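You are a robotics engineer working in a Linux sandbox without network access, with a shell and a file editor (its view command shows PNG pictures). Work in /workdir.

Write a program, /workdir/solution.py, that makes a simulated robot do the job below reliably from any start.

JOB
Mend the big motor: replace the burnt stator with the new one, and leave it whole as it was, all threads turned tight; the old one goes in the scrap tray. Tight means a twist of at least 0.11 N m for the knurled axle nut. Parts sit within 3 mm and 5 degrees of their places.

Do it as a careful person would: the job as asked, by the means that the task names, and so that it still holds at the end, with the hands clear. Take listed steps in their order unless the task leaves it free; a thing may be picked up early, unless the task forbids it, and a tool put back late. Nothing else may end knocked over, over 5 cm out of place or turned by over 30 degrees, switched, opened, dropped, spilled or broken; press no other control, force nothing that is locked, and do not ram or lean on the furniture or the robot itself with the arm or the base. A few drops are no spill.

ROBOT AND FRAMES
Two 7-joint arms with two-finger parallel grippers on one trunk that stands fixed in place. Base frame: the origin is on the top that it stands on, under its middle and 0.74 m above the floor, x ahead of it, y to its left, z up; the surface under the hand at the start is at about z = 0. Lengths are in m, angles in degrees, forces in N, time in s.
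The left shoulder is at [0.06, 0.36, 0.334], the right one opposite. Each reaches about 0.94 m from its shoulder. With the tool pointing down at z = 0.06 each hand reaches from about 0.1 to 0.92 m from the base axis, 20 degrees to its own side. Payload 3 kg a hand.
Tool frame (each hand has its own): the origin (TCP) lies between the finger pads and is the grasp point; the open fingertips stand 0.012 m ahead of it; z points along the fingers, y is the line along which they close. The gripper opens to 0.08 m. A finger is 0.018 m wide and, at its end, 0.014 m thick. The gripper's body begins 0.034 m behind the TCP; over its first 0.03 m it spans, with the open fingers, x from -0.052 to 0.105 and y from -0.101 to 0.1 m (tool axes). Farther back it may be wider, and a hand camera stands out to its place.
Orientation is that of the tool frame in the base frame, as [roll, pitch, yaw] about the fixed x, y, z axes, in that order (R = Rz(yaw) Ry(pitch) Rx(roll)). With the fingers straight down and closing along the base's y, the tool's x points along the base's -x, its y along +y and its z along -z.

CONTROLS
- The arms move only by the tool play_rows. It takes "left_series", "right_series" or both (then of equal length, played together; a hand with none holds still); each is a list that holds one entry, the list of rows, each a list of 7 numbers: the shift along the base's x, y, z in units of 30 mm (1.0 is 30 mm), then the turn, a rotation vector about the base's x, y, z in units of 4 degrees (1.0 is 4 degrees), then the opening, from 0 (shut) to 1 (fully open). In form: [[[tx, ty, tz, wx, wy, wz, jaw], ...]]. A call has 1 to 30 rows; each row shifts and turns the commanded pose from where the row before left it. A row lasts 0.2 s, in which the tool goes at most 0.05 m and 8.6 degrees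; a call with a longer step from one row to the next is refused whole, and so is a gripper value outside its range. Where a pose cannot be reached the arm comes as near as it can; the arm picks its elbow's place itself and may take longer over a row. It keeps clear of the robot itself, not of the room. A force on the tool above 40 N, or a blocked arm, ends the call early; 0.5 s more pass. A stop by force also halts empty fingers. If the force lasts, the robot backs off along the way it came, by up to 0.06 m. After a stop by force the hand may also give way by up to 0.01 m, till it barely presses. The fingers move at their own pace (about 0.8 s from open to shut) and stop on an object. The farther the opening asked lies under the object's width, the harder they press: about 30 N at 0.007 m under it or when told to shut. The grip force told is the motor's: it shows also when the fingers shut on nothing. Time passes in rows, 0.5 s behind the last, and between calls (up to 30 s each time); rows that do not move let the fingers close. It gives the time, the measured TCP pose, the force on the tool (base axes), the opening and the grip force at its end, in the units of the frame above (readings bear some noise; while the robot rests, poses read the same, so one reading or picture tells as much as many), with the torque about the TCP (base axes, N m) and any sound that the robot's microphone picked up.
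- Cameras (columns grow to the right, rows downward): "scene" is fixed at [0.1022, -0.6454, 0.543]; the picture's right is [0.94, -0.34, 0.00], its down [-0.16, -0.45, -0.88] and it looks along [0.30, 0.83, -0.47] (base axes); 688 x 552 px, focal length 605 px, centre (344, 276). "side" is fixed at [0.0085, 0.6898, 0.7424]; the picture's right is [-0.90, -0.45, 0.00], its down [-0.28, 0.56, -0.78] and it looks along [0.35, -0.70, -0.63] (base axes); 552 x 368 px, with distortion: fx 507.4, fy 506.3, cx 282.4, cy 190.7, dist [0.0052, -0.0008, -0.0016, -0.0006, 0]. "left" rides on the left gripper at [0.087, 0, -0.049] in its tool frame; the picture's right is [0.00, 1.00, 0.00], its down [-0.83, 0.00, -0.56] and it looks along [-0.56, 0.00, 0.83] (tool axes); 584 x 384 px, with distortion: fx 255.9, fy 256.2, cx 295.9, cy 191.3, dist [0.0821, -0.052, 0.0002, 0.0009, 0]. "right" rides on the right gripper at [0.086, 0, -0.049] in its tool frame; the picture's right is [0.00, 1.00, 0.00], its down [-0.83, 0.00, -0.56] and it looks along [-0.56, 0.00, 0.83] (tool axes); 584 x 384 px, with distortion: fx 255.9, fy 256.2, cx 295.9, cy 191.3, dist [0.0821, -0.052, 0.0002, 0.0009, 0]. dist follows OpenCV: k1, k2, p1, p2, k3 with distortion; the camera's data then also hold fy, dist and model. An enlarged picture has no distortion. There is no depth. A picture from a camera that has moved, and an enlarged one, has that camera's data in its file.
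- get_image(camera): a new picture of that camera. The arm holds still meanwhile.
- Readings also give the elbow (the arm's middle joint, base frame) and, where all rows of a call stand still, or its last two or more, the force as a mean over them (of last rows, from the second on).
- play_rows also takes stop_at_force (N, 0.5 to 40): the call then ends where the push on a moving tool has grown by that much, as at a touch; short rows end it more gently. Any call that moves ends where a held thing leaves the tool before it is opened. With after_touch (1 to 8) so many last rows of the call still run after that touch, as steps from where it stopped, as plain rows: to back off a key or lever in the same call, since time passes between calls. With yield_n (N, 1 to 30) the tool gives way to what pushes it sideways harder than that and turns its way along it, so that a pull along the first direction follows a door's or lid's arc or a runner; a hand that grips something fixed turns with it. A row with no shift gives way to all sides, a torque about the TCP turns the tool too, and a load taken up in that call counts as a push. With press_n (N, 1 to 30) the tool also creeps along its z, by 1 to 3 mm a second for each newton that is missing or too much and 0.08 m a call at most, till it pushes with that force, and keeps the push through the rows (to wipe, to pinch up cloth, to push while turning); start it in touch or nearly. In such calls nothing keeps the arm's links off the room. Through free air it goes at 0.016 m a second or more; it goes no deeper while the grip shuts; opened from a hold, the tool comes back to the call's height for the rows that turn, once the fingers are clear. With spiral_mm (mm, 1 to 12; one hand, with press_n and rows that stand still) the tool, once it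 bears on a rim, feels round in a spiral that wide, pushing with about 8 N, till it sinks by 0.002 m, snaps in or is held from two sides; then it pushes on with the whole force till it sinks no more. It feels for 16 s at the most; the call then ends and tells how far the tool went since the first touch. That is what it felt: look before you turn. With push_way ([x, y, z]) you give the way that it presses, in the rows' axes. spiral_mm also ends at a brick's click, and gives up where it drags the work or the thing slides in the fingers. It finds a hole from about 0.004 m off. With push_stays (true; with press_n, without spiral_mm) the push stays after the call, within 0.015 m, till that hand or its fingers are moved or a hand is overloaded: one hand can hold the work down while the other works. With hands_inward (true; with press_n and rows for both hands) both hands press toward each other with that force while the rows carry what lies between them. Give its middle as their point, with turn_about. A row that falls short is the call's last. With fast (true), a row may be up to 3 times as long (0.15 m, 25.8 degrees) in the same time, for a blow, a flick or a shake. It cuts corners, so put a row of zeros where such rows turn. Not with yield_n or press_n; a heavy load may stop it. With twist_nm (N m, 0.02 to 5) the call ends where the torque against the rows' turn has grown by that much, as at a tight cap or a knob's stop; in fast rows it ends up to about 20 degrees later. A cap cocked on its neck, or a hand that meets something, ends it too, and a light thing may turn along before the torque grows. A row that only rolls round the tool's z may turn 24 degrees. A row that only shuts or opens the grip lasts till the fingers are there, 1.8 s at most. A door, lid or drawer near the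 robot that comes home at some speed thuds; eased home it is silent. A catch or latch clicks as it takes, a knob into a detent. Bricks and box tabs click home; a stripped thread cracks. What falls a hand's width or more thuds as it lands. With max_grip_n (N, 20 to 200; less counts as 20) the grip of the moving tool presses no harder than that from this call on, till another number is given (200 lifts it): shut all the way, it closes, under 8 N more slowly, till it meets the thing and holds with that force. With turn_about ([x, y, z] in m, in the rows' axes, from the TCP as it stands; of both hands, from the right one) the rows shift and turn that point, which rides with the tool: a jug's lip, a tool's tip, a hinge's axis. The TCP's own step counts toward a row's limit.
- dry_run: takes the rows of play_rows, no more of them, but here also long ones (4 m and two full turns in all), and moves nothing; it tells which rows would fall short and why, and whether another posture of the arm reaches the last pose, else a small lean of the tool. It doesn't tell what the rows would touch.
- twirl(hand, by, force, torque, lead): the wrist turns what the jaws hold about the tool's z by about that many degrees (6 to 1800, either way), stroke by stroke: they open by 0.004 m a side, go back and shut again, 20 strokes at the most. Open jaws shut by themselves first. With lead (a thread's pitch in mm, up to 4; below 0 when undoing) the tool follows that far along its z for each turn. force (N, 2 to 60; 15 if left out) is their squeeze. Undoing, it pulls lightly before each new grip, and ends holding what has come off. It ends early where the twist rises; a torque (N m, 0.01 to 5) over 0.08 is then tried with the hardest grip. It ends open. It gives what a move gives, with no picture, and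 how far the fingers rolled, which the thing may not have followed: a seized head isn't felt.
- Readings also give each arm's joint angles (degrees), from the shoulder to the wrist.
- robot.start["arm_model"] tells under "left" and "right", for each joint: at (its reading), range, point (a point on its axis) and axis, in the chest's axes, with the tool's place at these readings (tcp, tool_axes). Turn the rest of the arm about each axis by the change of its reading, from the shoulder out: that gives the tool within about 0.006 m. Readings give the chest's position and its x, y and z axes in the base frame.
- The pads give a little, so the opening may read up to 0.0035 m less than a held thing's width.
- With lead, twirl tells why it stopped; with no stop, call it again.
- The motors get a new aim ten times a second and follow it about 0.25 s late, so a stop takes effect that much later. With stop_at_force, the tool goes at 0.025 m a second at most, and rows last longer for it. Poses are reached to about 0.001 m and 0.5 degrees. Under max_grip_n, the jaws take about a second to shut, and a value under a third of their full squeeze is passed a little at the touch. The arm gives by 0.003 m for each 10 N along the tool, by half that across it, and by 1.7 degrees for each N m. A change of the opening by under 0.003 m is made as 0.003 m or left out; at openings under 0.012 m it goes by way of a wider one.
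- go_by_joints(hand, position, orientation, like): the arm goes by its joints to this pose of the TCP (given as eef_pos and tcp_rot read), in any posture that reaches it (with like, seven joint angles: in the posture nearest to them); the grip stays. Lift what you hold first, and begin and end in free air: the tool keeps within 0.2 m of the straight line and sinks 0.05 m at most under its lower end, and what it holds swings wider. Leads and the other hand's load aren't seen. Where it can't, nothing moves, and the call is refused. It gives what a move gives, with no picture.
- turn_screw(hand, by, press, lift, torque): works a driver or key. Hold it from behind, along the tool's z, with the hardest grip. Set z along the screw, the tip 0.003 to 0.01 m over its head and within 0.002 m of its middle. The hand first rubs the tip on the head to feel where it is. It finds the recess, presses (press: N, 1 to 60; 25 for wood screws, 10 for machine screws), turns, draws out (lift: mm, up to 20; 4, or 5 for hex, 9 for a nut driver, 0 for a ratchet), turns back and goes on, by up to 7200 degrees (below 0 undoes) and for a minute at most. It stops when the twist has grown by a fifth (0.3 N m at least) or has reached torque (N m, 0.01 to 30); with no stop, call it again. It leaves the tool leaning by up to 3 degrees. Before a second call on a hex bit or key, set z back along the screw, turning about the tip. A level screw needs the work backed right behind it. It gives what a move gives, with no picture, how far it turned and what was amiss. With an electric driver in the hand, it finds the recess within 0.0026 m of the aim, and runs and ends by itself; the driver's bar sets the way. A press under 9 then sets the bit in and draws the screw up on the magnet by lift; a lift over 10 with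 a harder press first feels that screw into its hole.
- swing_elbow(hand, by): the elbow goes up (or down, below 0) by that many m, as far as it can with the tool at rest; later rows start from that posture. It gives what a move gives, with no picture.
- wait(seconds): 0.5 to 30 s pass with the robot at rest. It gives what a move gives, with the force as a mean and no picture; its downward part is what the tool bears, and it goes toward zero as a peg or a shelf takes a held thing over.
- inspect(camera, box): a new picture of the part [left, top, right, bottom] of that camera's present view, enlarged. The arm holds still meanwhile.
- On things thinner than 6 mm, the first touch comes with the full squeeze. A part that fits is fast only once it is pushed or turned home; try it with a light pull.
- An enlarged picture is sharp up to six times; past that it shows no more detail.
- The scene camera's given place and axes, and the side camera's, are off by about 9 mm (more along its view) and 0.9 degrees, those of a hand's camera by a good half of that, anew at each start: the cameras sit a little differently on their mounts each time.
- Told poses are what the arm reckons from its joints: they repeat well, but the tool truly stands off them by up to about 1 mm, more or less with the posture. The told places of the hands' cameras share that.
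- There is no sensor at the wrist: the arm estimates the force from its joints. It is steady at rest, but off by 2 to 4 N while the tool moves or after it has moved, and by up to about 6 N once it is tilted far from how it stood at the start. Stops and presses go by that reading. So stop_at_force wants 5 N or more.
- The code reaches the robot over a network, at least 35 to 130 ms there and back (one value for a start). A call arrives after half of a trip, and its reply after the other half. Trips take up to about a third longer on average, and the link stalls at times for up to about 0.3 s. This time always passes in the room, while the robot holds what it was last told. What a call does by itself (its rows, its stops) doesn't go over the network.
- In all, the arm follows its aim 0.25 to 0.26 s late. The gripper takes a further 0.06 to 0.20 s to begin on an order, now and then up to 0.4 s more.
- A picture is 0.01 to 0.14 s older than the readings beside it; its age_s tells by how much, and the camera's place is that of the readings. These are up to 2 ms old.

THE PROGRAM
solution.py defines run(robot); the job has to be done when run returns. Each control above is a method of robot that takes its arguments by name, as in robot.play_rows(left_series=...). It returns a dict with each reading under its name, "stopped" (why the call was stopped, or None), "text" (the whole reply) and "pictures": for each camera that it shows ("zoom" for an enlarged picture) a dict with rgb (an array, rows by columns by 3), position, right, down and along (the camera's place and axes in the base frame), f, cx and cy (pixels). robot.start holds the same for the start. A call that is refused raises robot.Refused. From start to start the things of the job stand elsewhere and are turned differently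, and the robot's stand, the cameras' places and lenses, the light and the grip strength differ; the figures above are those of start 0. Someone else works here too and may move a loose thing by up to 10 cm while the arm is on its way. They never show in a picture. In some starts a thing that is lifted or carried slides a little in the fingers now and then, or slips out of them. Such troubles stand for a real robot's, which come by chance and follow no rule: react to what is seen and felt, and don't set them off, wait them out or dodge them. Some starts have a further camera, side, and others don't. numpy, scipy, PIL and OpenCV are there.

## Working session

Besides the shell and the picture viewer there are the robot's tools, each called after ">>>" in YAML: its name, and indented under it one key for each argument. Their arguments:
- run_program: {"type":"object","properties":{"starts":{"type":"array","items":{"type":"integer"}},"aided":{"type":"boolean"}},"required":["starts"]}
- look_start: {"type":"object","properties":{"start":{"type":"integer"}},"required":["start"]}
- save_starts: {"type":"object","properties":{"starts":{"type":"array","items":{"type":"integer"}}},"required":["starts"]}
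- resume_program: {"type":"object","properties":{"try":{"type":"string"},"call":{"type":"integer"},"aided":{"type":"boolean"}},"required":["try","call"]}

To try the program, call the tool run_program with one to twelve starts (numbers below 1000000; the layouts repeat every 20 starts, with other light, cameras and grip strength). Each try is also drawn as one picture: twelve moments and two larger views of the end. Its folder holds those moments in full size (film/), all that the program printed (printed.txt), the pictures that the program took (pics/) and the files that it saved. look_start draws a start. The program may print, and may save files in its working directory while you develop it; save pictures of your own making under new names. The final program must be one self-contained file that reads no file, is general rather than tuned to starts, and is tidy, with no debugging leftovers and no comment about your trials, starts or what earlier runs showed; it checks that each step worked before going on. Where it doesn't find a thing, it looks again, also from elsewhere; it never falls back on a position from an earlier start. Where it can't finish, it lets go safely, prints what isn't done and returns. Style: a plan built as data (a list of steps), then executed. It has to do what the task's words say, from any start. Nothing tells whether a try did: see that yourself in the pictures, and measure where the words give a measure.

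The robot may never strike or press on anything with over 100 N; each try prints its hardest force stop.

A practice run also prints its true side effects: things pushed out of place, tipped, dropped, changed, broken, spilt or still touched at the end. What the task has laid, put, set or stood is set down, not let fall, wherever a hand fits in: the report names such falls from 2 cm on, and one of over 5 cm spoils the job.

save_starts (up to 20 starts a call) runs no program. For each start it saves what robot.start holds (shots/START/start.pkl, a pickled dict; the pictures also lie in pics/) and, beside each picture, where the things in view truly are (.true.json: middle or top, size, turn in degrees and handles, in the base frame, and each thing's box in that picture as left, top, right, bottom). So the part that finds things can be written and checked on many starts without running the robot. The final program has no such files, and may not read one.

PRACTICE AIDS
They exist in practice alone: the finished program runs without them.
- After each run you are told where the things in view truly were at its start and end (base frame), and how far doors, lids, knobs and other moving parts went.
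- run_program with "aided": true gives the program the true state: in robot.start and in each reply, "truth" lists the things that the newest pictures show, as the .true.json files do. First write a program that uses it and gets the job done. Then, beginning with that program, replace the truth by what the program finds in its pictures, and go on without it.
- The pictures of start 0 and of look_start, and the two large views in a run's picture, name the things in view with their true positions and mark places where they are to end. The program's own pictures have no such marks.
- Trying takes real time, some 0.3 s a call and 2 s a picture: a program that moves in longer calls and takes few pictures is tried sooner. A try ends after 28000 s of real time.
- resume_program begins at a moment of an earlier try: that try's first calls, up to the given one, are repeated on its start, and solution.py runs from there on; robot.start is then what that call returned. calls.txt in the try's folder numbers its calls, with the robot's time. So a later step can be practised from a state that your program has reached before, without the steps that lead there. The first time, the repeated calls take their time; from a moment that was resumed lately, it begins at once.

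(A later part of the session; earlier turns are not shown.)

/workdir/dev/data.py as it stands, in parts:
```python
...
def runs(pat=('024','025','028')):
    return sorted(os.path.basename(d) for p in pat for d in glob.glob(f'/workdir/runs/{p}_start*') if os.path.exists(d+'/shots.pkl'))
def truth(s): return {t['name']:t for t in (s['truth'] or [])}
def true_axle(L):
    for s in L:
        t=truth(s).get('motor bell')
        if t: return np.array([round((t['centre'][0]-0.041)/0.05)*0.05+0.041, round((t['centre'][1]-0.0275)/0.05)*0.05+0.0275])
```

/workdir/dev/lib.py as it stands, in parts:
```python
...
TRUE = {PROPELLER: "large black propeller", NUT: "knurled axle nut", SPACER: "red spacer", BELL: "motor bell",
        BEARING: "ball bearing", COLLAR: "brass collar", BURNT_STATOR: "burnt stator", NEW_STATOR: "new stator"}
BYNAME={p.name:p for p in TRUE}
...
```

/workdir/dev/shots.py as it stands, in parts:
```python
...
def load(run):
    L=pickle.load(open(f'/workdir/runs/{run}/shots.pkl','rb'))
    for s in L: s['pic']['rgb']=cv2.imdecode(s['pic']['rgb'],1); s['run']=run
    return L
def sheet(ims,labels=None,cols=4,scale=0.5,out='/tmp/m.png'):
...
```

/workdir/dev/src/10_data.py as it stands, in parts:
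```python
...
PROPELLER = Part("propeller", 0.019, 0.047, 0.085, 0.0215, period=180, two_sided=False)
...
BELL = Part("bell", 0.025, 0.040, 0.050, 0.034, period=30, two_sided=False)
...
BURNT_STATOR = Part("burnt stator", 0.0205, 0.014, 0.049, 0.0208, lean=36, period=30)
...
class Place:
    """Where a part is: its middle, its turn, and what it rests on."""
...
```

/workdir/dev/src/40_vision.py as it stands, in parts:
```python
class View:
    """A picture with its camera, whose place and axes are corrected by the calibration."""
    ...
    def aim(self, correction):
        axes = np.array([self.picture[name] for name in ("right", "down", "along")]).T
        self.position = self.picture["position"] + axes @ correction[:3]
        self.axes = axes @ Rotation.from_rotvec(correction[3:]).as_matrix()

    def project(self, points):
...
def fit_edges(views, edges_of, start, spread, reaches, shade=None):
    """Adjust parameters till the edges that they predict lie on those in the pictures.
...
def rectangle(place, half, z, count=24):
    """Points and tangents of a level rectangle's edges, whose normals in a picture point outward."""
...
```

```bash
cd /workdir; cat dev/src/60_job.py dev/src/90_probe.py
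```

```text
class Job:
    """The steps of the plan."""

    def __init__(self, robot):
        self.arm = Arm(robot)
        self.bench = Bench()
        self.eyes = Eyes(self.arm, self.bench)
        self.hand = Hand(self.arm, self.bench)

    # ---- finding and taking

    def search(self, part, near):
        """Look for a part that is not where it was: near there, round the motor, then all over."""
        print(f"  looking for the {part.name}")
        self.bench.places.pop(part, None)
        round_motor = [self.bench.axle + 0.07 * heading(angle) for angle in (270, 150, 30)]
        for point in [near[:2], *round_motor, *TABLE_VIEWS]:
            self.hand.bring_camera_over(point)
            seen = self.eyes.find(part, near)
            if seen:
                self.bench.places[part] = seen
                return seen
        raise Unfinished(f"the {part.name} is nowhere to be seen")

    def look_at(self, part):
        """See from here where a part is, and search if it is not in its place."""
        place = self.bench.places[part]
        self.bench.places[part] = self.eyes.measure(part, place) or self.search(part, place.centre)
        return self.bench.places[part]

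    def hover_over(self, part):
        """Poise the hand over a part; give the pose and the grip for taking it."""
        place = self.bench.places[part]
        pose, grip = self.hand.grasp_for(part, place)
        self.hand.travel(at_height(pose, max(pose[2] + 0.045, AXLE_TOP + 0.03 if place.mounted else 0.07)))
        return pose, grip

    def reach_round(self, part):
        """Look until the part is seen under the poised hand, and bring the fingers down round it."""
        for _ in range(TRIES):
            expected = self.bench.places[part]
            pose, grip = self.hover_over(part)
            seen = self.look_at(part)
            shift, swing = seen.centre - expected.centre, wrap(seen.yaw - expected.yaw, 180)
            turned = (part is PROPELLER or 20 < seen.tip < 160) and abs(swing) > 5
            if np.linalg.norm(shift) < 0.004 and abs(seen.tip - expected.tip) < 10 and not turned:
                pose = pose + [*shift, 0, 0]
                self.hand.lower_round(part, seen, pose)
                return seen, grip if seen.tip else Grip.on(seen, pose)
        raise Unfinished(f"the {part.name} does not stay where it is seen")

    def fetch(self, part):
        """Take a part from wherever it is and lift it free."""
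        place, grip = self.reach_round(part)
        if part is NUT and place.mounted and place.centre[2] - part.height / 2 < THREAD_START - 0.0005:
            outcome = self.hand.run_thread(-1)
            if "come off" not in outcome:
                raise Setback(f"it is still on its thread ({outcome})")
        self.hand.shut_on(part, place)
        self.hand.lift(part, place, grip)

    def check_grip(self):
        """See how the held part sits in the fingers now; tell whether it could go on the axle so."""
        part, grip = self.hand.held, self.hand.grip
        if grip.tip(part.lean) > 8:
            return False
        seen = self.eyes.in_hand(part, grip)
        if seen is None:
            self.arm.stand(3)
            return False
        self.hand.grip = seen
        aside, _, z = tool_axes(0, seen.lean) @ seen.offset
        deeper = z + part.hold - part.height / 2
        return seen.tip(part.lean) < 4 and abs(aside) < 0.0035 and -0.005 < deeper < 0.002

    # ---- putting down

    def parking_options(self):
        """Free spots near the motor, away from the new stator and the tray."""
        part, bench, grip = self.hand.held, self.bench, self.hand.grip
        keep_free = [place.centre[:2] for place in (bench.tray, bench.places.get(NEW_STATOR)) if place]
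        berth = 0.13 if part.height > 0.02 else 0.075
        blocks, outline, here = bench.blocks(), part_points(part)[::3] * [1, 1, 0], self.arm.pose
        for distance in np.arange(0.10, 0.42 if part is PROPELLER else 0.30, 0.015):
            for angle in np.arange(0, 360, 0.9 / distance):
                spot = np.array([*(bench.axle + distance * heading(angle)), 0])
                if clearance(spot[None], blocks) < part.radius + 0.028 or not bench.table.is_bare(spot[None], 0.03):
                    continue
                for yaw in yaws_at(spot, 20):
                    points = spot + outline @ turn("z", yaw + grip.spin).T
                    if part is PROPELLER and (clearance(points, blocks) < 0.02 or not bench.table.is_bare(points, 0.02)):
                        continue
                    nearest = [np.linalg.norm(points[:, :2] - other, axis=1).min() for other in keep_free]
                    way = (distance + np.linalg.norm(spot[:2] - here[:2])) / 2 + abs(yaw - here[3]) / 1500
                    yield way + 2 * sum(max(0, berth - gap) for gap in nearest), self.hand.standing_pose(spot, yaw), spot

    def stand_at(self, spot, yaw):
        self.hand.travel(self.hand.standing_pose(spot + [0, 0, 0.03], yaw))
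        self.check_grip()
        self.hand.set_down(spot, yaw)

    def park(self):
        """Stand the held part on a free spot of the table."""
        part = self.hand.held
        choice = self.hand.best(list(self.parking_options()), self.arm.gap + RELEASE, self.bench.blocks(), 0.008)
        if not choice:
            raise Unfinished(f"there is no free spot for the {part.name}")
        pose, spot = choice
        self.stand_at(spot, pose[3])

    def lay_in_tray(self):
        """Stand the held part on the floor of the tray."""
        for _ in range(TRIES):
            tray, options = self.bench.tray, []
            for yaw, shift in product(snapped(yaws_at(tray.centre), tray.yaw, 10), (0, 0.008)):
                spot = np.array([*(tray.centre[:2] - shift * heading(yaw)), TRAY_FLOOR])
                options.append((shift + abs(yaw - self.arm.pose[3]) / 3000, self.hand.standing_pose(spot, yaw), spot))
            choice = self.hand.best(options, self.arm.gap + RELEASE, self.bench.blocks(), -0.001)
            if not choice or self.hand.grip.tip(self.hand.grip.lean) > 20:
                return self.park()
            pose, spot = choice
            self.hand.travel(at_height(pose, 0.10))
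            self.bench.tray = self.eyes.find_tray() or tray
            if np.linalg.norm(self.bench.tray.centre - tray.centre) < 0.003:
                return self.stand_at(spot, pose[3])
        raise Unfinished("the tray does not stay where it is seen")

    def mount(self):
        """Slide the held part down the axle to its seat; stand it down first if it is held badly."""
        part, bench, hand = self.hand.held, self.bench, self.hand
        if not self.check_grip():
            return self.park()
        seat = bench.on_axle(part, THREAD_START if part is NUT else None)
        over = bench.on_axle(part, AXLE_TOP + 0.006).centre
        yaws = snapped(yaws_at(over), seat.yaw - hand.grip.spin, part.period)
        options = [(abs(yaw - 90) / 3000, hand.grip.hand_pose(seat.centre, yaw)) for yaw in yaws]
        choice = hand.best(options, self.arm.gap + RELEASE, bench.blocks(motor=False))
        if not choice:
            raise Unfinished(f"the hand cannot get at the motor with the {part.name}")
        yaw = choice[0][3]
        hand.travel(hand.grip.hand_pose(over + [0, 0, 0.008], yaw))
        if not self.check_grip():
            return self.park()
        yaw = snapped(yaw, seat.yaw - hand.grip.spin, part.period)[0]
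        self.arm.move(hand.grip.hand_pose(over, yaw), step=0.02)
        hand.slide_down(hand.grip.hand_pose(seat.centre, yaw)[2], 0.004)
        if part is NUT:
            hand.held, bench.places[part] = None, seat
            hand.run_thread(1, torque=0.15)
        hand.let_go(part, bench.on_axle(part))

    def tighten(self):
        """Turn the nut on with the hardest grip, and measure the twist that it bears."""
        for _ in range(TRIES):
            place, _ = self.reach_round(NUT)
            self.hand.shut_on(NUT, place)
            pose = self.arm.pose
            self.arm.play(np.linspace(pose, pose - [0, 0, 0, 12, 0], 7)[1:])
            loaded = self.arm.call("wait", seconds=0.5)["right_moment"][2]
            self.arm.set_gap(NUT.opening)
            twist = loaded - self.arm.call("wait", seconds=0.5)["right_moment"][2]
            self.arm.move(at_height(self.arm.pose, AXLE_TOP + 0.045), step=0.02)
            print(f"  twist on the nut: {twist:.2f} N m")
            if twist >= TIGHT + 0.02:
                return
        raise Unfinished("the nut is not tight")

    def push_home(self):
        """Press on the propeller's dome until it snaps in, and try it with a light pull."""
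        for force in (30, 33, 36):
            pose, _ = self.hover_over(PROPELLER)
            dome = PROPELLER.seat + PROPELLER.height + fingertip_depth(0)
            self.arm.set_gap(0)
            self.arm.feel(dome + 0.001)
            self.arm.feel(dome - 0.022, force, pace=0.0015)
            self.arm.move(at_height(pose, dome + 0.015), step=0.01)
            self.arm.set_gap(PROPELLER.opening)
            self.hand.shut_on(PROPELLER, self.reach_round(PROPELLER)[0])
            gripped, start = self.arm.point[2], self.arm.pose
            self.arm.play(np.linspace(start, start + [0, 0, 0.004, 0, 0], 5)[1:])
            rise = self.arm.stand(2)["right_eef_pos"][2] - gripped
            print("  .pull", force, rise, self.arm.state["right_ft_force"])
            self.arm.move(start, step=0.002)
            self.hand.let_go(PROPELLER, self.bench.on_axle(PROPELLER))
            if rise < 0.0015:
                return
        raise Unfinished("the propeller does not snap in")

    def bring(self, part, deliver, arrived):
        """Fetch a part and deliver it, again after each setback, until it is seen to be there."""
        for _ in range(2 * TRIES):
            try:
                if not self.hand.held:
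                    if part not in self.bench.places:
                        self.search(part, self.arm.point)
                    if arrived(part, self.bench.places[part]):
                        return
                    self.fetch(part)
                deliver()
                self.look_at(part)
            except Setback as setback:
                print(f"  {part.name}: {setback}")
                self.hand.back_off(part)
            except OutOfReach:
                if not self.make_room(part):
                    raise
                return
        raise Unfinished(f"the {part.name} could not be brought to its place")

    def make_room(self, part):
        """Take parts off the axle until the hand gets at one that has fallen beside the motor."""
        mounted = [other for other, place in self.bench.places.items() if place.mounted]
        if not mounted or part in mounted or np.linalg.norm(self.bench.places[part].centre[:2] - self.bench.axle) > 0.09:
            return False
        self.take_off(max(mounted, key=lambda other: (other.seat + other.height)))
        self.take_off(part)
        return True

    # ---- checks

    def is_parked(self, part, place):
        on_table = place.centre[2] - part.height / 2 < PLATE_TOP / 2
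        return on_table and not place.tip

    def is_in_tray(self, part, place):
        tray = self.bench.tray
        inside = np.all(np.abs((place.centre - tray.centre) @ tray.axes)[:2] < TRAY_HALF)
        return bool(inside) and place.centre[2] < TRAY_RIM

    def is_seated(self, part, place):
        return place.mounted and not place.tip and abs(place.centre[2] - part.height / 2 - part.seat) < 0.002

    # ---- the plan's steps

    def clear_left_arm(self):
        """Swing the left arm round until it points away from the work."""
        for angle, reach in ((45, 0.5), (90, 0.6), (135, 0.6)):
            point = [*(LEFT_SHOULDER + reach * heading(angle)), 0.45]
            reply = self.arm.call("go_by_joints", hand="left", position=[float(v) for v in point],
                                  orientation=[180, 0, 180 + angle], like=[-angle, 10, 0, 100, 0, 70, 0])
            if np.linalg.norm(np.subtract(point, reply["left_eef_pos"])) > 0.05:
                raise Unfinished("the left arm did not get out of the way")

    def survey(self):
        views = []
        for number, point in enumerate(TABLE_VIEWS):
            self.hand.bring_camera_over(point)
            views.append(self.eyes.wide())
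            if number and self.eyes.survey(views):
                return
        raise Unfinished("the motor, the new stator and the tray were not all found")

    def calibrate(self):
        views = []
        for z, yaw, lean in ((0.26, 90, 0), (0.17, 0, 0), (0.17, 90, 0), (0.17, 180, 0), (0.2, 180, 30), (0.2, 90, 30)):
            pose = np.array([*self.bench.axle, z, yaw, lean])
            if room(pose, self.hand.shape(), self.bench.blocks()) > 0.01 and self.hand.way_to(pose):
                self.hand.travel(pose)
                views.append(self.eyes.close(np.array([*self.bench.axle, 0.05]), 0.2))
        if not self.eyes.calibrate(views):
            raise Unfinished("the motor's plate could not be measured")

    def take_off(self, part):
        self.bring(part, self.park, self.is_parked)

    def scrap(self, part):
        while not self.is_in_tray(part, self.bench.places[part]):
            self.bring(part, self.lay_in_tray, self.is_in_tray)

    def put_on(self, part):
        """Seat a part, and first any that belong under it and had to come off again."""
        for _ in range(TRIES):
            missing = [other for other in NEW_MOTOR[:NEW_MOTOR.index(part) + 1]
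                       if not self.is_seated(other, self.bench.places[other])]
            if not missing:
                return
            self.bring(missing[0], self.mount, self.is_seated)
            secure = {NUT: self.tighten, PROPELLER: self.push_home}.get(missing[0])
            if secure and self.is_seated(missing[0], self.bench.places[missing[0]]):
                secure()
        raise Unfinished(f"the {part.name} could not be seated")

    def withdraw(self):
        self.arm.move(at_height(self.arm.pose, HIGH))


def run(robot):
    job = Job(robot)
    for number, (title, step, *arguments) in enumerate(PLAN):
        print(f"step {number + 1}: {title}")
        try:
            getattr(job, step)(*arguments)
        except (Setback, Unfinished, robot.Refused) as trouble:
            print(f"stopped: {trouble}")
            print("not done: " + "; ".join(title for title, *_ in PLAN[number:]))
            return
    print("done: the motor is whole again with the new stator, and the burnt one is in the tray")


import inspect as _inspect, pickle as _pickle, time as _time, traceback as _tb
np.set_printoptions(precision=4, suppress=True, linewidth=200)
_plain_run = run; SAID = globals().get("SAID", 9)


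class _Proxy:
    def __init__(s, robot):
        s._r = robot; s.start = robot.start; s.Refused = robot.Refused; s.log = []; s.trace = []; s.n = 0
    def __getattr__(s, name):
        def call(**k):
            r = getattr(s._r, name)(**k); s.n += 1
            fr = [f for f in _inspect.stack(0)[1:9]]
            path = [f.function for f in fr]
            loc = {}
            for f in fr[::-1]:
                for key in ("part", "place", "grip"):
                    v = f.frame.f_locals.get(key)
                    if v is not None: loc[key] = v.name if key == "part" else dict(v.__dict__) if hasattr(v, "__dict__") else v
            if r.get("pictures"):
                pic = dict(list(r["pictures"].values())[0])
                pic["rgb"] = cv2.imencode(".png", np.ascontiguousarray(pic["rgb"]))[1]
                s.log.append(dict(n=s.n, path=path, loc=loc, pic=pic, truth=r.get("truth"),
                                  state={a: b for a, b in r.items() if a.startswith("right_")}))
            heard = [l for l in r["text"].split("\n") if l.startswith("heard")]
            if "right_eef_pos" in r:
                s.trace.append(f"{s.n:4d} t={r['clock']:6.1f} {name:9s} {'<'.join(path[1:5]):44s} p={r['right_eef_pos']} r={r['right_tcp_rot']} F={r['right_ft_force']} Mz={r['right_moment'][2]} gap={r['right_finger_gap']} g={r['right_grip_force']} q={[int(q) for q in r['right_joint angles']]} {(r['stopped'] or '')[:110]} {heard or ''}")
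            else:
                s.trace.append(f"{s.n:4d} {name} {r.get('right hand would fall short', '')[:200]}")
            if heard and "thud" in heard[0]: print("  HEARD", heard, "call", s.n)
            return r
        return call


def run(robot):
    proxy = _Proxy(robot); t0 = _time.time(); c0 = _time.process_time()
    try:
        import builtins, io, contextlib
        buf = io.StringIO()
        with contextlib.redirect_stdout(buf):
            try: _plain_run(proxy)
            except Exception: print(_tb.format_exc())
        open("log.txt", "w").write(buf.getvalue())
        step = ""; said = set()
        for line in buf.getvalue().split("\n"):
            if line.startswith("step "): step = line.split(":")[0][5:]
            elif line.strip() and not line.startswith(("  .", "not done", "  looking", "  twist", "done", "  spiral")) and line[:60] not in said and len(said) < SAID:
                said.add(line[:60]); print(step, line.strip()[:110])
        if "Traceback" in buf.getvalue(): print(buf.getvalue()[-500:])
    except Exception:
        print(_tb.format_exc())
    finally:
        _pickle.dump(proxy.log, open("shots.pkl", "wb"))
        open("trace.txt", "w").write("\n".join(proxy.trace))
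        print(f"calls {proxy.n}, pictures {len(proxy.log)}, real {_time.time() - t0:.0f} s, cpu {_time.process_time() - c0:.0f} s")
```

```bash
cd /workdir; cat dev/lib.py dev/shots.py dev/data.py dev/t_cal.py dev/sub.py dev/tr.sh; ls runs | tail -12; ls runs/028* | head -30; nproc; free -g
```

```text
import os
src=''.join(open('/workdir/dev/src/'+f).read() for f in ['10_data.py','20_arm.py','30_bench.py','40_vision.py','50_eyes.py','55_moves.py','60_job.py'] if os.path.exists('/workdir/dev/src/'+f))
open('/tmp/lib_all.py','w').write(src)
exec(compile(src,'/tmp/lib_all.py','exec'))
from data import *
np.set_printoptions(precision=4,suppress=True,linewidth=180)
TRUE = {PROPELLER: "large black propeller", NUT: "knurled axle nut", SPACER: "red spacer", BELL: "motor bell",
        BEARING: "ball bearing", COLLAR: "brass collar", BURNT_STATOR: "burnt stator", NEW_STATOR: "new stator"}
BYNAME={p.name:p for p in TRUE}
def draw(v,pts,im=None,col=(255,0,255),k=1):
    im=cv2.resize(v.picture['rgb'],None,fx=k,fy=k,interpolation=cv2.INTER_CUBIC) if im is None else im
    for p in v.project(pts): cv2.circle(im,tuple(int(round(c*8)) for c in (p+.5)*k-.5),6,col,-1,cv2.LINE_AA,3)
    return im
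import pickle,sys,cv2,numpy as np
def load(run):
    L=pickle.load(open(f'/workdir/runs/{run}/shots.pkl','rb'))
    for s in L: s['pic']['rgb']=cv2.imdecode(s['pic']['rgb'],1); s['run']=run
    return L
def sheet(ims,labels=None,cols=4,scale=0.5,out='/tmp/m.png'):
    ims=[cv2.resize(i,None,fx=scale,fy=scale,interpolation=cv2.INTER_AREA if scale<1 else cv2.INTER_CUBIC) for i in ims]
    h=max(i.shape[0] for i in ims);w=max(i.shape[1] for i in ims);rows=(len(ims)+cols-1)//cols
    W=np.zeros((h*rows,w*min(cols,len(ims)),3),np.uint8)
    for k,i in enumerate(ims):
        i=i.copy()
        if labels: cv2.putText(i,labels[k],(3,13),0,0.42,(0,0,0),3);cv2.putText(i,labels[k],(3,13),0,0.42,(255,255,0),1)
        W[h*(k//cols):h*(k//cols)+i.shape[0],w*(k%cols):w*(k%cols)+i.shape[1]]=i
    cv2.imwrite(out,W[...,::-1])
if __name__=='__main__':
    L=load(sys.argv[1]);a,b=int(sys.argv[2]),int(sys.argv[3]);L=[s for s in L if a<=s['n']<=b]
    sheet([s['pic']['rgb'] for s in L],[f"{s['n']} {s['path'][2]} {s['path'][3]} {s['loc'].get('part','')}" for s in L],int(sys.argv[4]) if len(sys.argv)>4 else 4,float(sys.argv[5]) if len(sys.argv)>5 else 0.55)
import glob,os,pickle,numpy as np,cv2
from shots import load,sheet
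def runs(pat=('024','025','028')):
    return sorted(os.path.basename(d) for p in pat for d in glob.glob(f'/workdir/runs/{p}_start*') if os.path.exists(d+'/shots.pkl'))
def truth(s): return {t['name']:t for t in (s['truth'] or [])}
def true_axle(L):
    for s in L:
        t=truth(s).get('motor bell')
        if t: return np.array([round((t['centre'][0]-0.041)/0.05)*0.05+0.041, round((t['centre'][1]-0.0275)/0.05)*0.05+0.0275])
from lib import *
out={}
for r in runs():
    L=load(r); ax=true_axle(L)
    views=[View(s['pic'],np.zeros(6)) for s in L if 'calibrate' in s['path']]
    if len(views)<3: print(r,len(views)); continue
    def edges(view,v,_):
        view.aim(v[3:9]); return rectangle(Place(np.array([v[0],v[1],0]),v[2]),(v[9],v[10]),v[11])
    st=[*(ax+[.004,-.004]),0,0,0,0,0,0,0,.055,.06,.008]
    sp=np.array([.01,.01,2,.006,.006,.01,.01,.01,.01,1e-6,1e-6,1e-6])
    v,sh=fit_edges(views,edges,st,sp,(36,20,10,5),np.array([1,0,-1.]))
    sp[9:]=.002
    v2,sh2=fit_edges(views,edges,v,sp,(3,2,2))
    print(r[2:],len(views),round(sh,2),round(sh2,2),(1000*(v2[:2]-ax)).round(1),v2[2].round(1),(1000*v2[3:6]).round(1),np.degrees(v2[6:9]).round(2),(1000*v2[9:]).round(1))
def sub(p,*pairs):
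    p='/workdir/dev/src/'+p; s=open(p).read()
    for a,b in pairs:
        assert a in s,(p,a); s=s.replace(a,b)
    open(p,'w').write(s)
#!/bin/bash
# tr.sh rundir pattern before after [max]
grep -v "dry_run" /workdir/runs/$1/trace.txt | grep -m ${5:-1} -B ${3:-4} -A ${4:-4} -E "$2" | sed 's/play_rows play<//; s/play_rows //; s/(right hand): the force on the tool//; s/the commanded pos.*//; s/ Mz=[^ ]*//; s/, /,/g; s/stopped in //' | tr -s ' ' | cut -c1-215
026_start0
027_start0
028_start21
028_start22
028_start24
028_start27
028_start28
028_start29
028_start30
028_start34
028_start35
028_start37
runs/028_start21:
calls.txt
film
film.png
log.txt
pics
printed.txt
shots.pkl
solution.py
trace.txt

runs/028_start22:
calls.txt
film
film.png
log.txt
pics
printed.txt
shots.pkl
solution.py
trace.txt

runs/028_start24:
calls.txt
film
film.png
log.txt
pics
printed.txt
shots.pkl
2
               total        used        free      shared  buff/cache   available
Mem:               3           0           2           0           0           3
Swap:              0           0           0
```

```bash
cd /workdir/dev; python3 - <<'E'
from lib import *
L=load('028_start21')
for i,s in enumerate(L): print(i,s['n'],s['path'][1:5],s['loc'].get('part'),end=' | ')
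ims=[s['pic']['rgb'] for s in L[:9]]
sheet(ims,[str(i) for i in range(9)],3,0.85)
print(L[0]['pic'].keys()); print(L[0]['truth'][0])
E
```

```text
0 8 ['wide', 'survey', 'run', 'run'] None | 1 12 ['wide', 'survey', 'run', 'run'] None | 2 17 ['close', 'calibrate', 'run', 'run'] None | 3 22 ['close', 'calibrate', 'run', 'run'] None | 4 26 ['close', 'calibrate', 'run', 'run'] None | 5 30 ['close', 'calibrate', 'run', 'run'] None | 6 35 ['close', 'calibrate', 'run', 'run'] None | 7 39 ['close', 'calibrate', 'run', 'run'] None | 8 44 ['close', 'measure', 'look_at', 'reach_round'] propeller | 9 55 ['close', 'in_hand', 'check_grip', 'stand_at'] propeller | 10 59 ['close', 'measure', 'look_at', 'bring'] propeller | 11 64 ['close', 'measure', 'look_at', 'reach_round'] knurled nut | 12 79 ['close', 'in_hand', 'check_grip', 'stand_at'] knurled nut | 13 84 ['close', 'measure', 'look_at', 'bring'] knurled nut | 14 89 ['close', 'measure', 'look_at', 'reach_round'] red spacer | 15 100 ['close', 'in_hand', 'check_grip', 'stand_at'] red spacer | 16 104 ['close', 'measure', 'look_at', 'bring'] red spacer | 17 109 ['close', 'measure', 'look_at', 'reach_round'] bell | 18 119 ['close', 'in_hand', 'check_grip', 'stand_at'] bell | 19 123 ['close', 'measure', 'look_at', 'bring'] bell | 20 128 ['close', 'measure', 'look_at', 'reach_round'] bearing | 21 139 ['close', 'in_hand', 'check_grip', 'stand_at'] bearing | 22 143 ['close', 'measure', 'look_at', 'bring'] bearing | 23 148 ['close', 'measure', 'look_at', 'reach_round'] brass collar | 24 159 ['close', 'in_hand', 'check_grip', 'stand_at'] brass collar | 25 163 ['close', 'measure', 'look_at', 'bring'] brass collar | 26 168 ['close', 'measure', 'look_at', 'reach_round'] burnt stator | 27 180 ['wide', 'find', 'search', 'bring'] burnt stator | 28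 181 ['close', 'find', 'search', 'bring'] burnt stator | 29 186 ['close', 'measure', 'look_at', 'reach_round'] burnt stator | 30 195 ['wide', 'find_tray', 'lay_in_tray', 'bring'] burnt stator | 31 198 ['close', 'in_hand', 'check_grip', 'stand_at'] burnt stator | 32 202 ['close', 'measure', 'look_at', 'bring'] burnt stator | 33 206 ['close', 'measure', 'look_at', 'reach_round'] new stator | 34 212 ['close', 'in_hand', 'check_grip', 'mount'] new stator | 35 217 ['close', 'in_hand', 'check_grip', 'mount'] new stator | 36 222 ['close', 'measure', 'look_at', 'bring'] new stator | 37 227 ['close', 'measure', 'look_at', 'reach_round'] brass collar | 38 233 ['close', 'in_hand', 'check_grip', 'mount'] brass collar | 39 238 ['close', 'in_hand', 'check_grip', 'mount'] brass collar | 40 243 ['close', 'measure', 'look_at', 'bring'] brass collar | 41 248 ['close', 'measure', 'look_at', 'reach_round'] bearing | 42 254 ['close', 'in_hand', 'check_grip', 'mount'] bearing | 43 259 ['close', 'in_hand', 'check_grip', 'mount'] bearing | 44 264 ['close', 'measure', 'look_at', 'bring'] bearing | 45 269 ['close', 'measure', 'look_at', 'reach_round'] bell | 46 275 ['close', 'in_hand', 'check_grip', 'mount'] bell | 47 280 ['close', 'in_hand', 'check_grip', 'mount'] bell | 48 285 ['close', 'measure', 'look_at', 'bring'] bell | 49 290 ['close', 'measure', 'look_at', 'reach_round'] red spacer | 50 296 ['close', 'in_hand', 'check_grip', 'mount'] red spacer | 51 301 ['close', 'in_hand', 'check_grip', 'mount'] red spacer | 52 306 ['close', 'measure', 'look_at', 'bring'] red spacer | 53 311 ['close', 'measure', 'look_at', 'reach_round'] knurled nut | 54 317 ['close', 'in_hand', 'check_grip', 'mount'] knurled nut | 55 322 ['close', 'in_hand', 'check_grip', 'mount'] knurled nut | 56 332 ['close', 'measure',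 'look_at', 'bring'] knurled nut | 57 337 ['close', 'measure', 'look_at', 'reach_round'] knurled nut | 58 351 ['close', 'measure', 'look_at', 'reach_round'] propeller | 59 357 ['close', 'in_hand', 'check_grip', 'mount'] propeller | 60 362 ['close', 'in_hand', 'check_grip', 'mount'] propeller | 61 367 ['close', 'measure', 'look_at', 'bring'] propeller | 62 379 ['close', 'measure', 'look_at', 'reach_round'] propeller | dict_keys(['position', 'right', 'down', 'along', 'f', 'cx', 'cy', 'fy', 'dist', 'model', 'age_s', 'rgb'])
{'name': 'new stator', 'centre': [0.31, -0.095, 0.007], 'size': [0.041, 0.041, 0.014], 'yaw': 17.0, 'tilt': 0, 'foot_top_z': [0.0, 0.014]}
```

View /tmp/m.png

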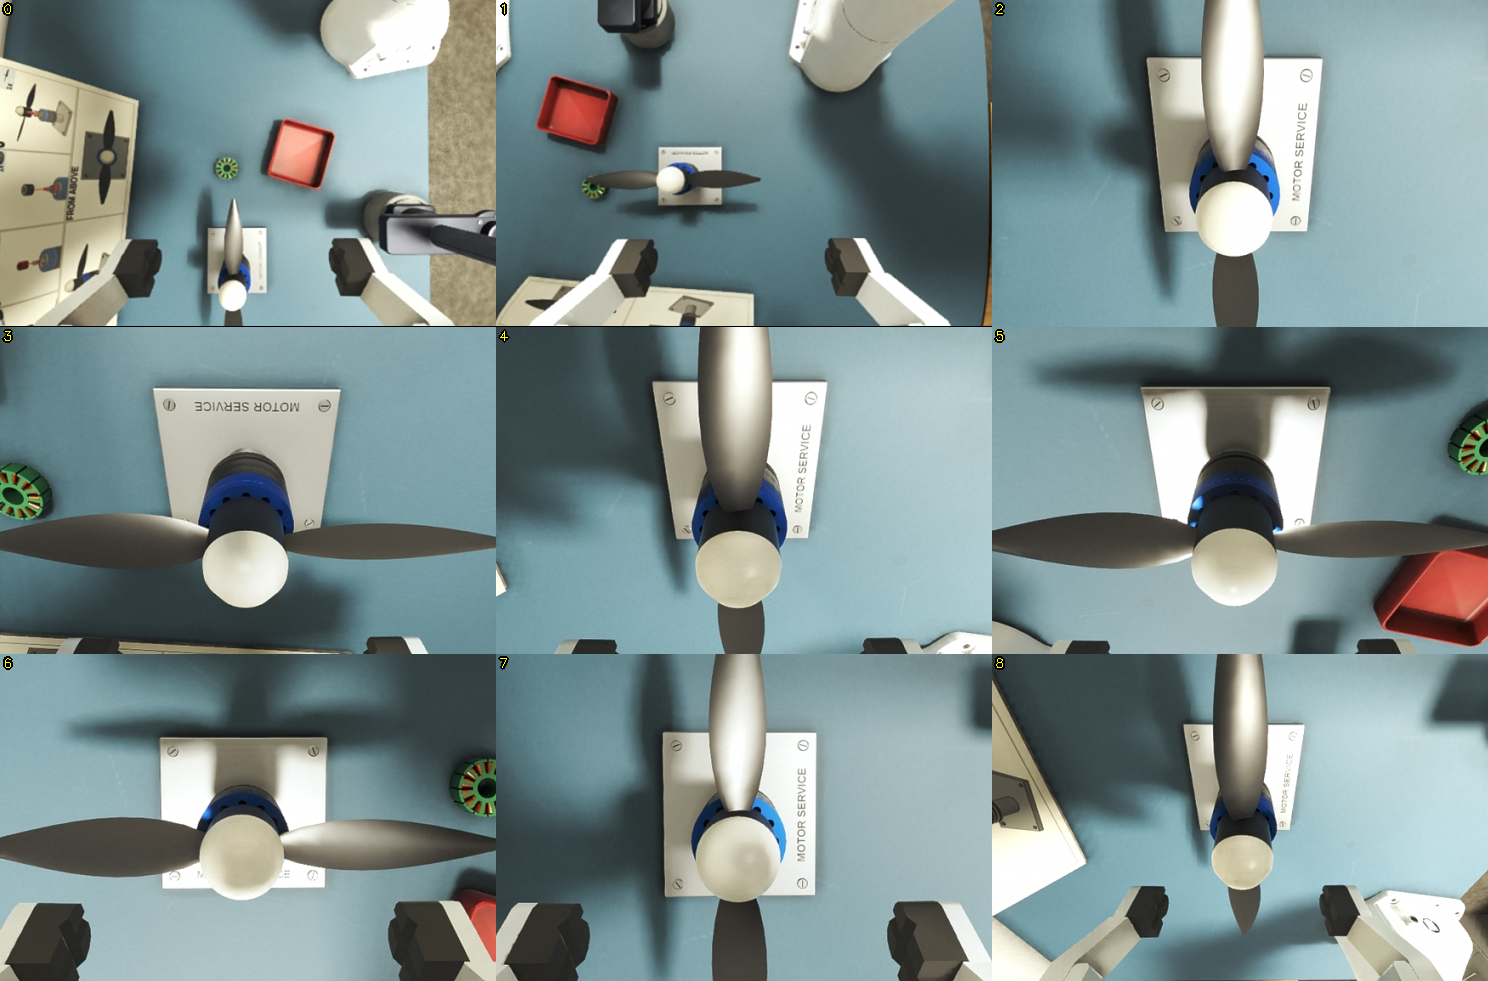

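```bash
cd /workdir/dev; python3 - <<'E'
from lib import *
L=load('028_start21')
idx=[9,10,11,12,13,14,15,16,17,18,19,20,21,22,23,24,25,26,29,31,32,33,34,35,36,40,44,48,52,56]
sheet([L[i]['pic']['rgb'][:,70:-70] for i in idx],[f"{i} {L[i]['path'][1]} {L[i]['loc']['part']}" for i in idx],6,0.66)
E
```

```text
(no output)
```

View /tmp/m.png

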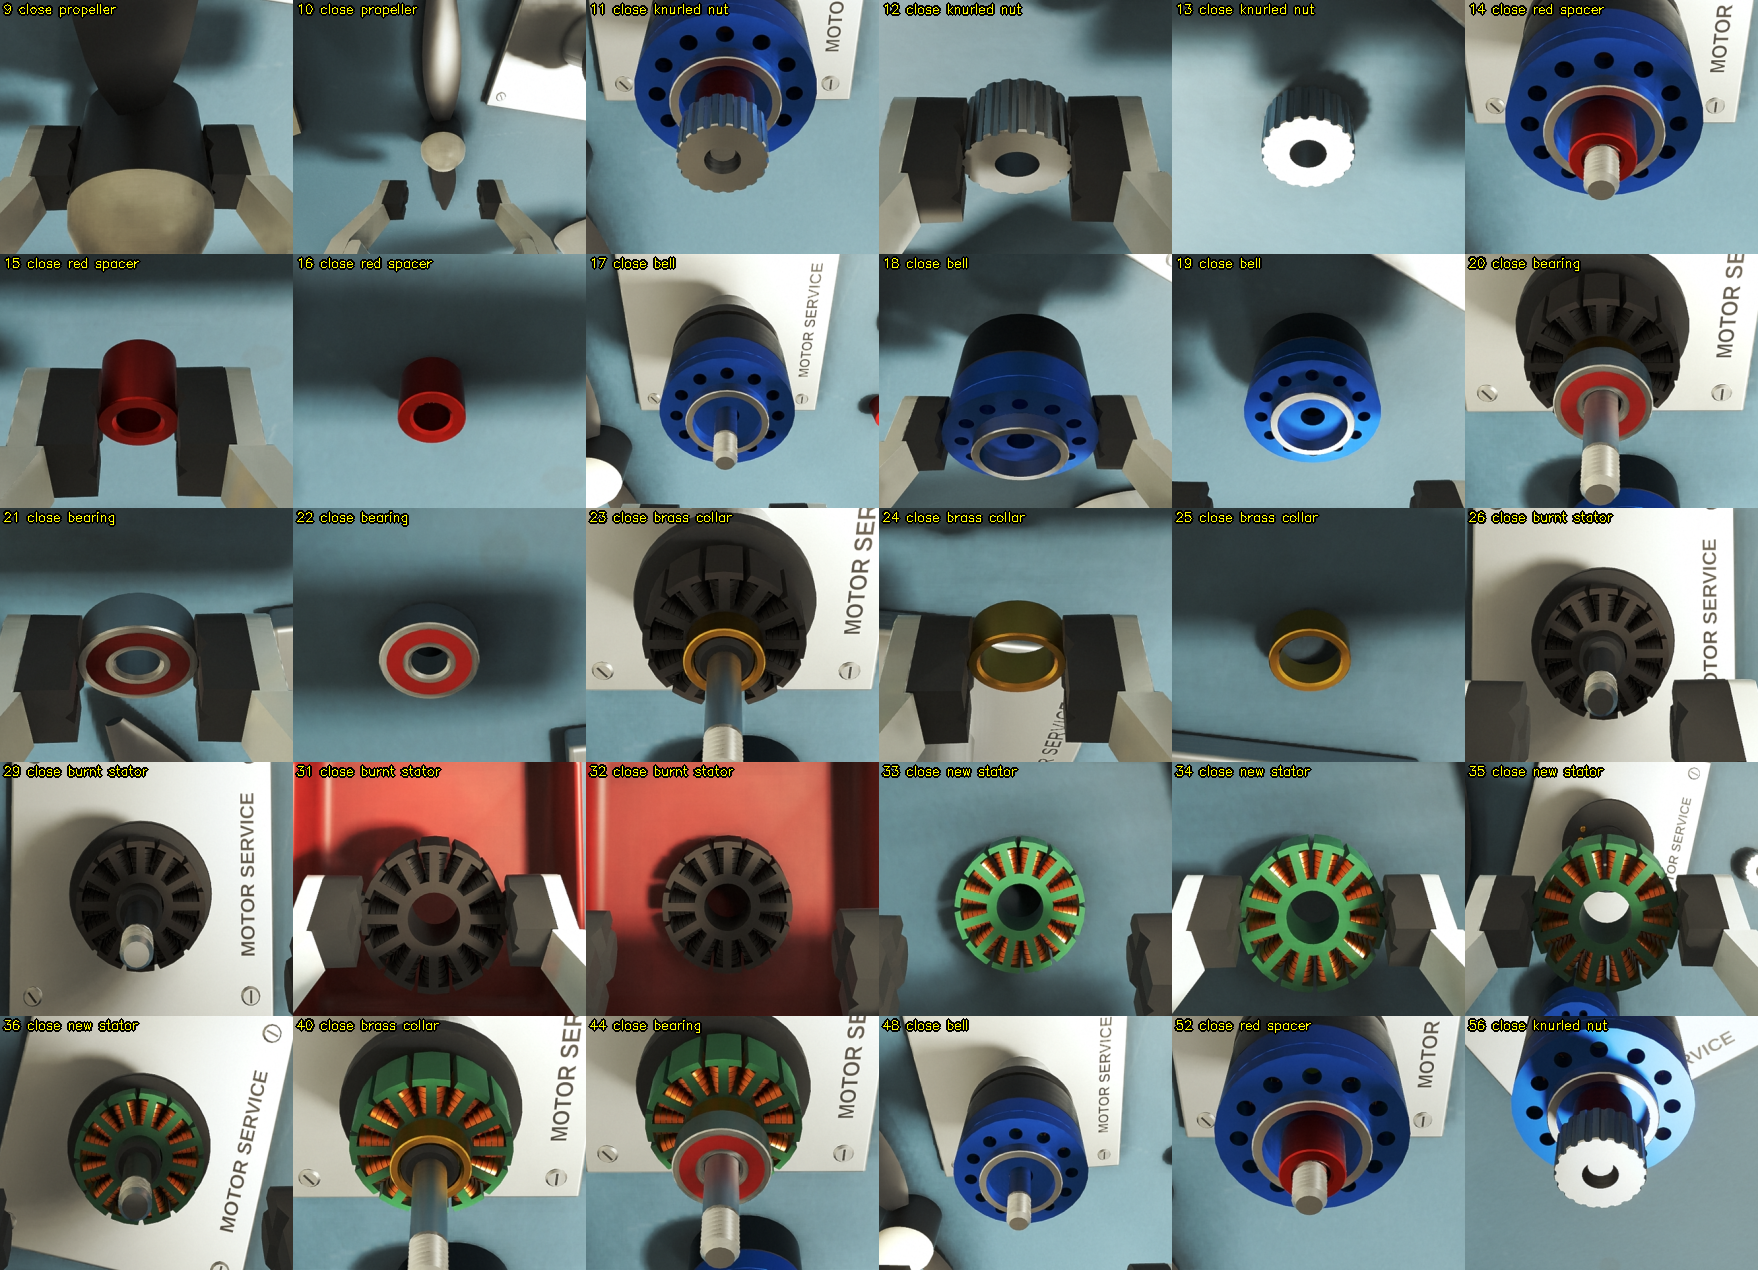

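```bash
cd /workdir/dev; cat > mk_cal.py <<'E'
from lib import *
import pickle
out={}
for r in runs(('023','024','025','028')):
    L=load(r); ax=true_axle(L)
    views=[View(s['pic'],np.zeros(6)) for s in L if 'calibrate' in s['path']]
    if len(views)<3: print(r,len(views)); continue
    def edges(view,v,_):
        view.aim(v[3:9]); return rectangle(Place(np.array([v[0],v[1],0]),v[2]),(v[9],v[10]),v[11])
    st=[*(ax+[.004,-.004]),0,0,0,0,0,0,0,.055,.06,.008]
    sp=np.array([.01,.01,2,.006,.006,.01,.01,.01,.01,1e-6,1e-6,1e-6])
    v,sh=fit_edges(views,edges,st,sp,(36,20,10,5),np.array([1,0,-1.]))
    v2,sh2=fit_edges(views,edges,v,sp,(3,2,2))
    out[r]=v2
    print(r[2:],len(views),round(sh,2),round(sh2,2),(1000*(v2[:2]-ax)).round(1),v2[2].round(1),(1000*v2[3:6]).round(1),np.degrees(v2[6:9]).round(2))
pickle.dump(out,open('cal.pkl','wb'))
E
time python3 mk_cal.py
```

```text
3_start0 6 0.75 0.78 [0.6 0.3] 0.1 [ 2.5 -0.6 -4.7] [-0.29  0.84 -0.3 ]
023_start14 0
3_start3 6 0.75 0.76 [-1.3 -0.5] 0.2 [0.1 1.4 5.6] [ 0.03  0.14 -0.3 ]
3_start6 5 0.74 0.81 [ 0.3 -0.3] -0.3 [ 3.8 -3.  -6.1] [ 0.77 -0.06  0.01]
4_start0 6 0.75 0.78 [0.6 0.2] 0.1 [ 2.7 -0.5 -4.7] [-0.3   0.8  -0.25]
4_start1 6 0.74 0.74 [0.7 1.5] 0.2 [ 0.5  1.7 14.3] [0.89 0.14 0.12]
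4_start11 6 0.75 0.81 [-0.8 -0.1] -0.0 [-0.4  0.5  0.6] [ 0.41 -0.24  0.04]
024_start14 0
4_start17 5 0.75 0.8 [ 0.9 -0.1] -0.1 [-1.5 -4.1  4.6] [ 0.92 -0.42  0.63]
4_start2 5 0.75 0.77 [-0.3  0. ] 0.1 [0.2 2.7 1.9] [0.5  0.1  0.06]
4_start3 6 0.75 0.78 [-1.1 -0.6] 0.2 [0.3 2.6 5.7] [ 0.31  0.07 -0.33]
4_start4 6 0.74 0.76 [-0.2 -1.3] 0.1 [-4.   0.4 12.6] [-0.09  0.07 -0.23]
4_start5 6 0.75 0.81 [-0.1 -0.1] 0.1 [ 5.5 -0.6 -0.7] [ 0.08 -0.   -0.13]
4_start6 5 0.74 0.81 [ 0.3 -0.3] -0.3 [ 4.8 -3.1 -6. ] [ 0.76 -0.23 -0.11]
4_start8 5 0.74 0.79 [-0.7  0.3] -0.0 [4.6 2.2 8.2] [-0.21 -0.04  0.26]
4_start9 6 0.76 0.79 [0.1 0.8] -0.2 [-3.8  6.4 -3.3] [-0.12  0.4  -0.25]
5_start0 6 0.75 0.81 [0.7 0.3] -0.1 [ 3.2 -0.6 -4.7] [-0.31  0.67 -0.12]
025_start14 0
5_start17 5 0.75 0.8 [ 0.9 -0.1] -0.1 [-1.  -3.7  4.6] [ 0.98 -0.53  0.54]
5_start3 6 0.74 0.78 [-1.2 -0.6] 0.4 [0.5 2.9 5.8] [ 0.39  0.07 -0.46]
5_start5 6 0.76 0.76 [-0.  -0.2] -0.1 [ 5.9 -0.3 -0.7] [ 0.12 -0.12  0.01]
5_start6 5 0.74 0.77 [ 0.2 -0.2] -0.3 [ 4.  -2.9 -5.6] [ 0.8  -0.09 -0.02]
8_start21 6 0.76 0.75 [0.7 1.7] 0.4 [ 1.3 -0.2 -6.2] [ 0.82  0.79 -0.27]
8_start22 5 0.75 0.77 [0.7 0.4] -0.1 [-1.8  3.5 -5.1] [ 0.13 -0.24 -0.35]
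8_start24 6 0.77 0.74 [0.6 0.1] 0.0 [-0.4 -7.3 -2.1] [-0.39 -0.38 -0.05]
8_start27 6 0.75 0.74 [0.1 0.6] 0.1 [-1.8  5.9  7.8] [0.38 0.1  0.17]
8_start28 5 0.76 0.77 [-0.5 -1. ] 0.1 [-2.1  6.2 -5.6] [ 0.01  0.2  -0.09]
8_start29 6 0.76 0.8 [0.8 0.7] 0.1 [-0.1  6.8 -9.5] [ 0.11 -0.67 -0.21]
8_start30 6 0.77 0.78 [-0.2  0. ] -0.1 [ 0.7  5.  -9. ] [-0.23 -0.34  0.53]
028_start34 0
8_start35 6 0.75 0.79 [-0.9  0.6] 0.2 [5.5 1.1 6.8] [-0.12  0.11  0.01]
8_start37 5 0.75 0.8 [0.6 0.7] 0.0 [ 1.5 -3.4 -1.6] [-0.06  0.06  0.18]
real	0m39.047s
user	0m38.559s
sys	0m0.275s
```

```bash
cd /workdir/dev; cat > t_rect.py <<'E'
from lib import *
import pickle
cal=pickle.load(open('cal.pkl','rb'))
ims=[];lab=[]
for r in ['028_start22','028_start30']:
    L=load(r); seen=set()
    for s in L:
        if s['path'][1]!='measure': continue
        p=BYNAME[s['loc']['part']]; t=truth(s).get(TRUE[p])
        if not t or t['centre'][2]>0.03 or p in seen or p is PROPELLER: continue
        seen.add(p)
        v=View(s['pic'],cal[r][3:9]); c=np.array(t['centre']); top=p.height if p is not BELL else 0.035
        top+=0.004*(p is BURNT_STATOR)
        R=p.radius*1.25; g=np.linspace(-R,R,300); X,Y=np.meshgrid(g,g)
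        pts=np.stack([c[0]+X,c[1]+Y,np.full_like(X,top)],-1)
        im=cv2.remap(v.picture['rgb'],v.project(pts).astype(np.float32),None,cv2.INTER_CUBIC)
        for k in range(-int(R*1000),int(R*1000)+1):
            x=int(149.5+k/1000/R*149.5); cv2.line(im,(x,147 if k%5 else 143),(x,153 if k%5 else 157),(0,255,255),1)
        ims.append(im); lab.append(f"{p.name} {t['yaw']}")
sheet(ims,lab,5,1.15)
E
python3 t_rect.py
```

```text
Traceback (most recent call last):
  File "/workdir/dev/t_rect.py", line 20, in <module>
    sheet(ims,lab,5,1.15)
    ~~~~~^^^^^^^^^^^^^^^^
  File "/workdir/dev/shots.py", line 8, in sheet
    h=max(i.shape[0] for i in ims);w=max(i.shape[1] for i in ims);rows=(len(ims)+cols-1)//cols
ValueError: max() iterable argument is empty
```

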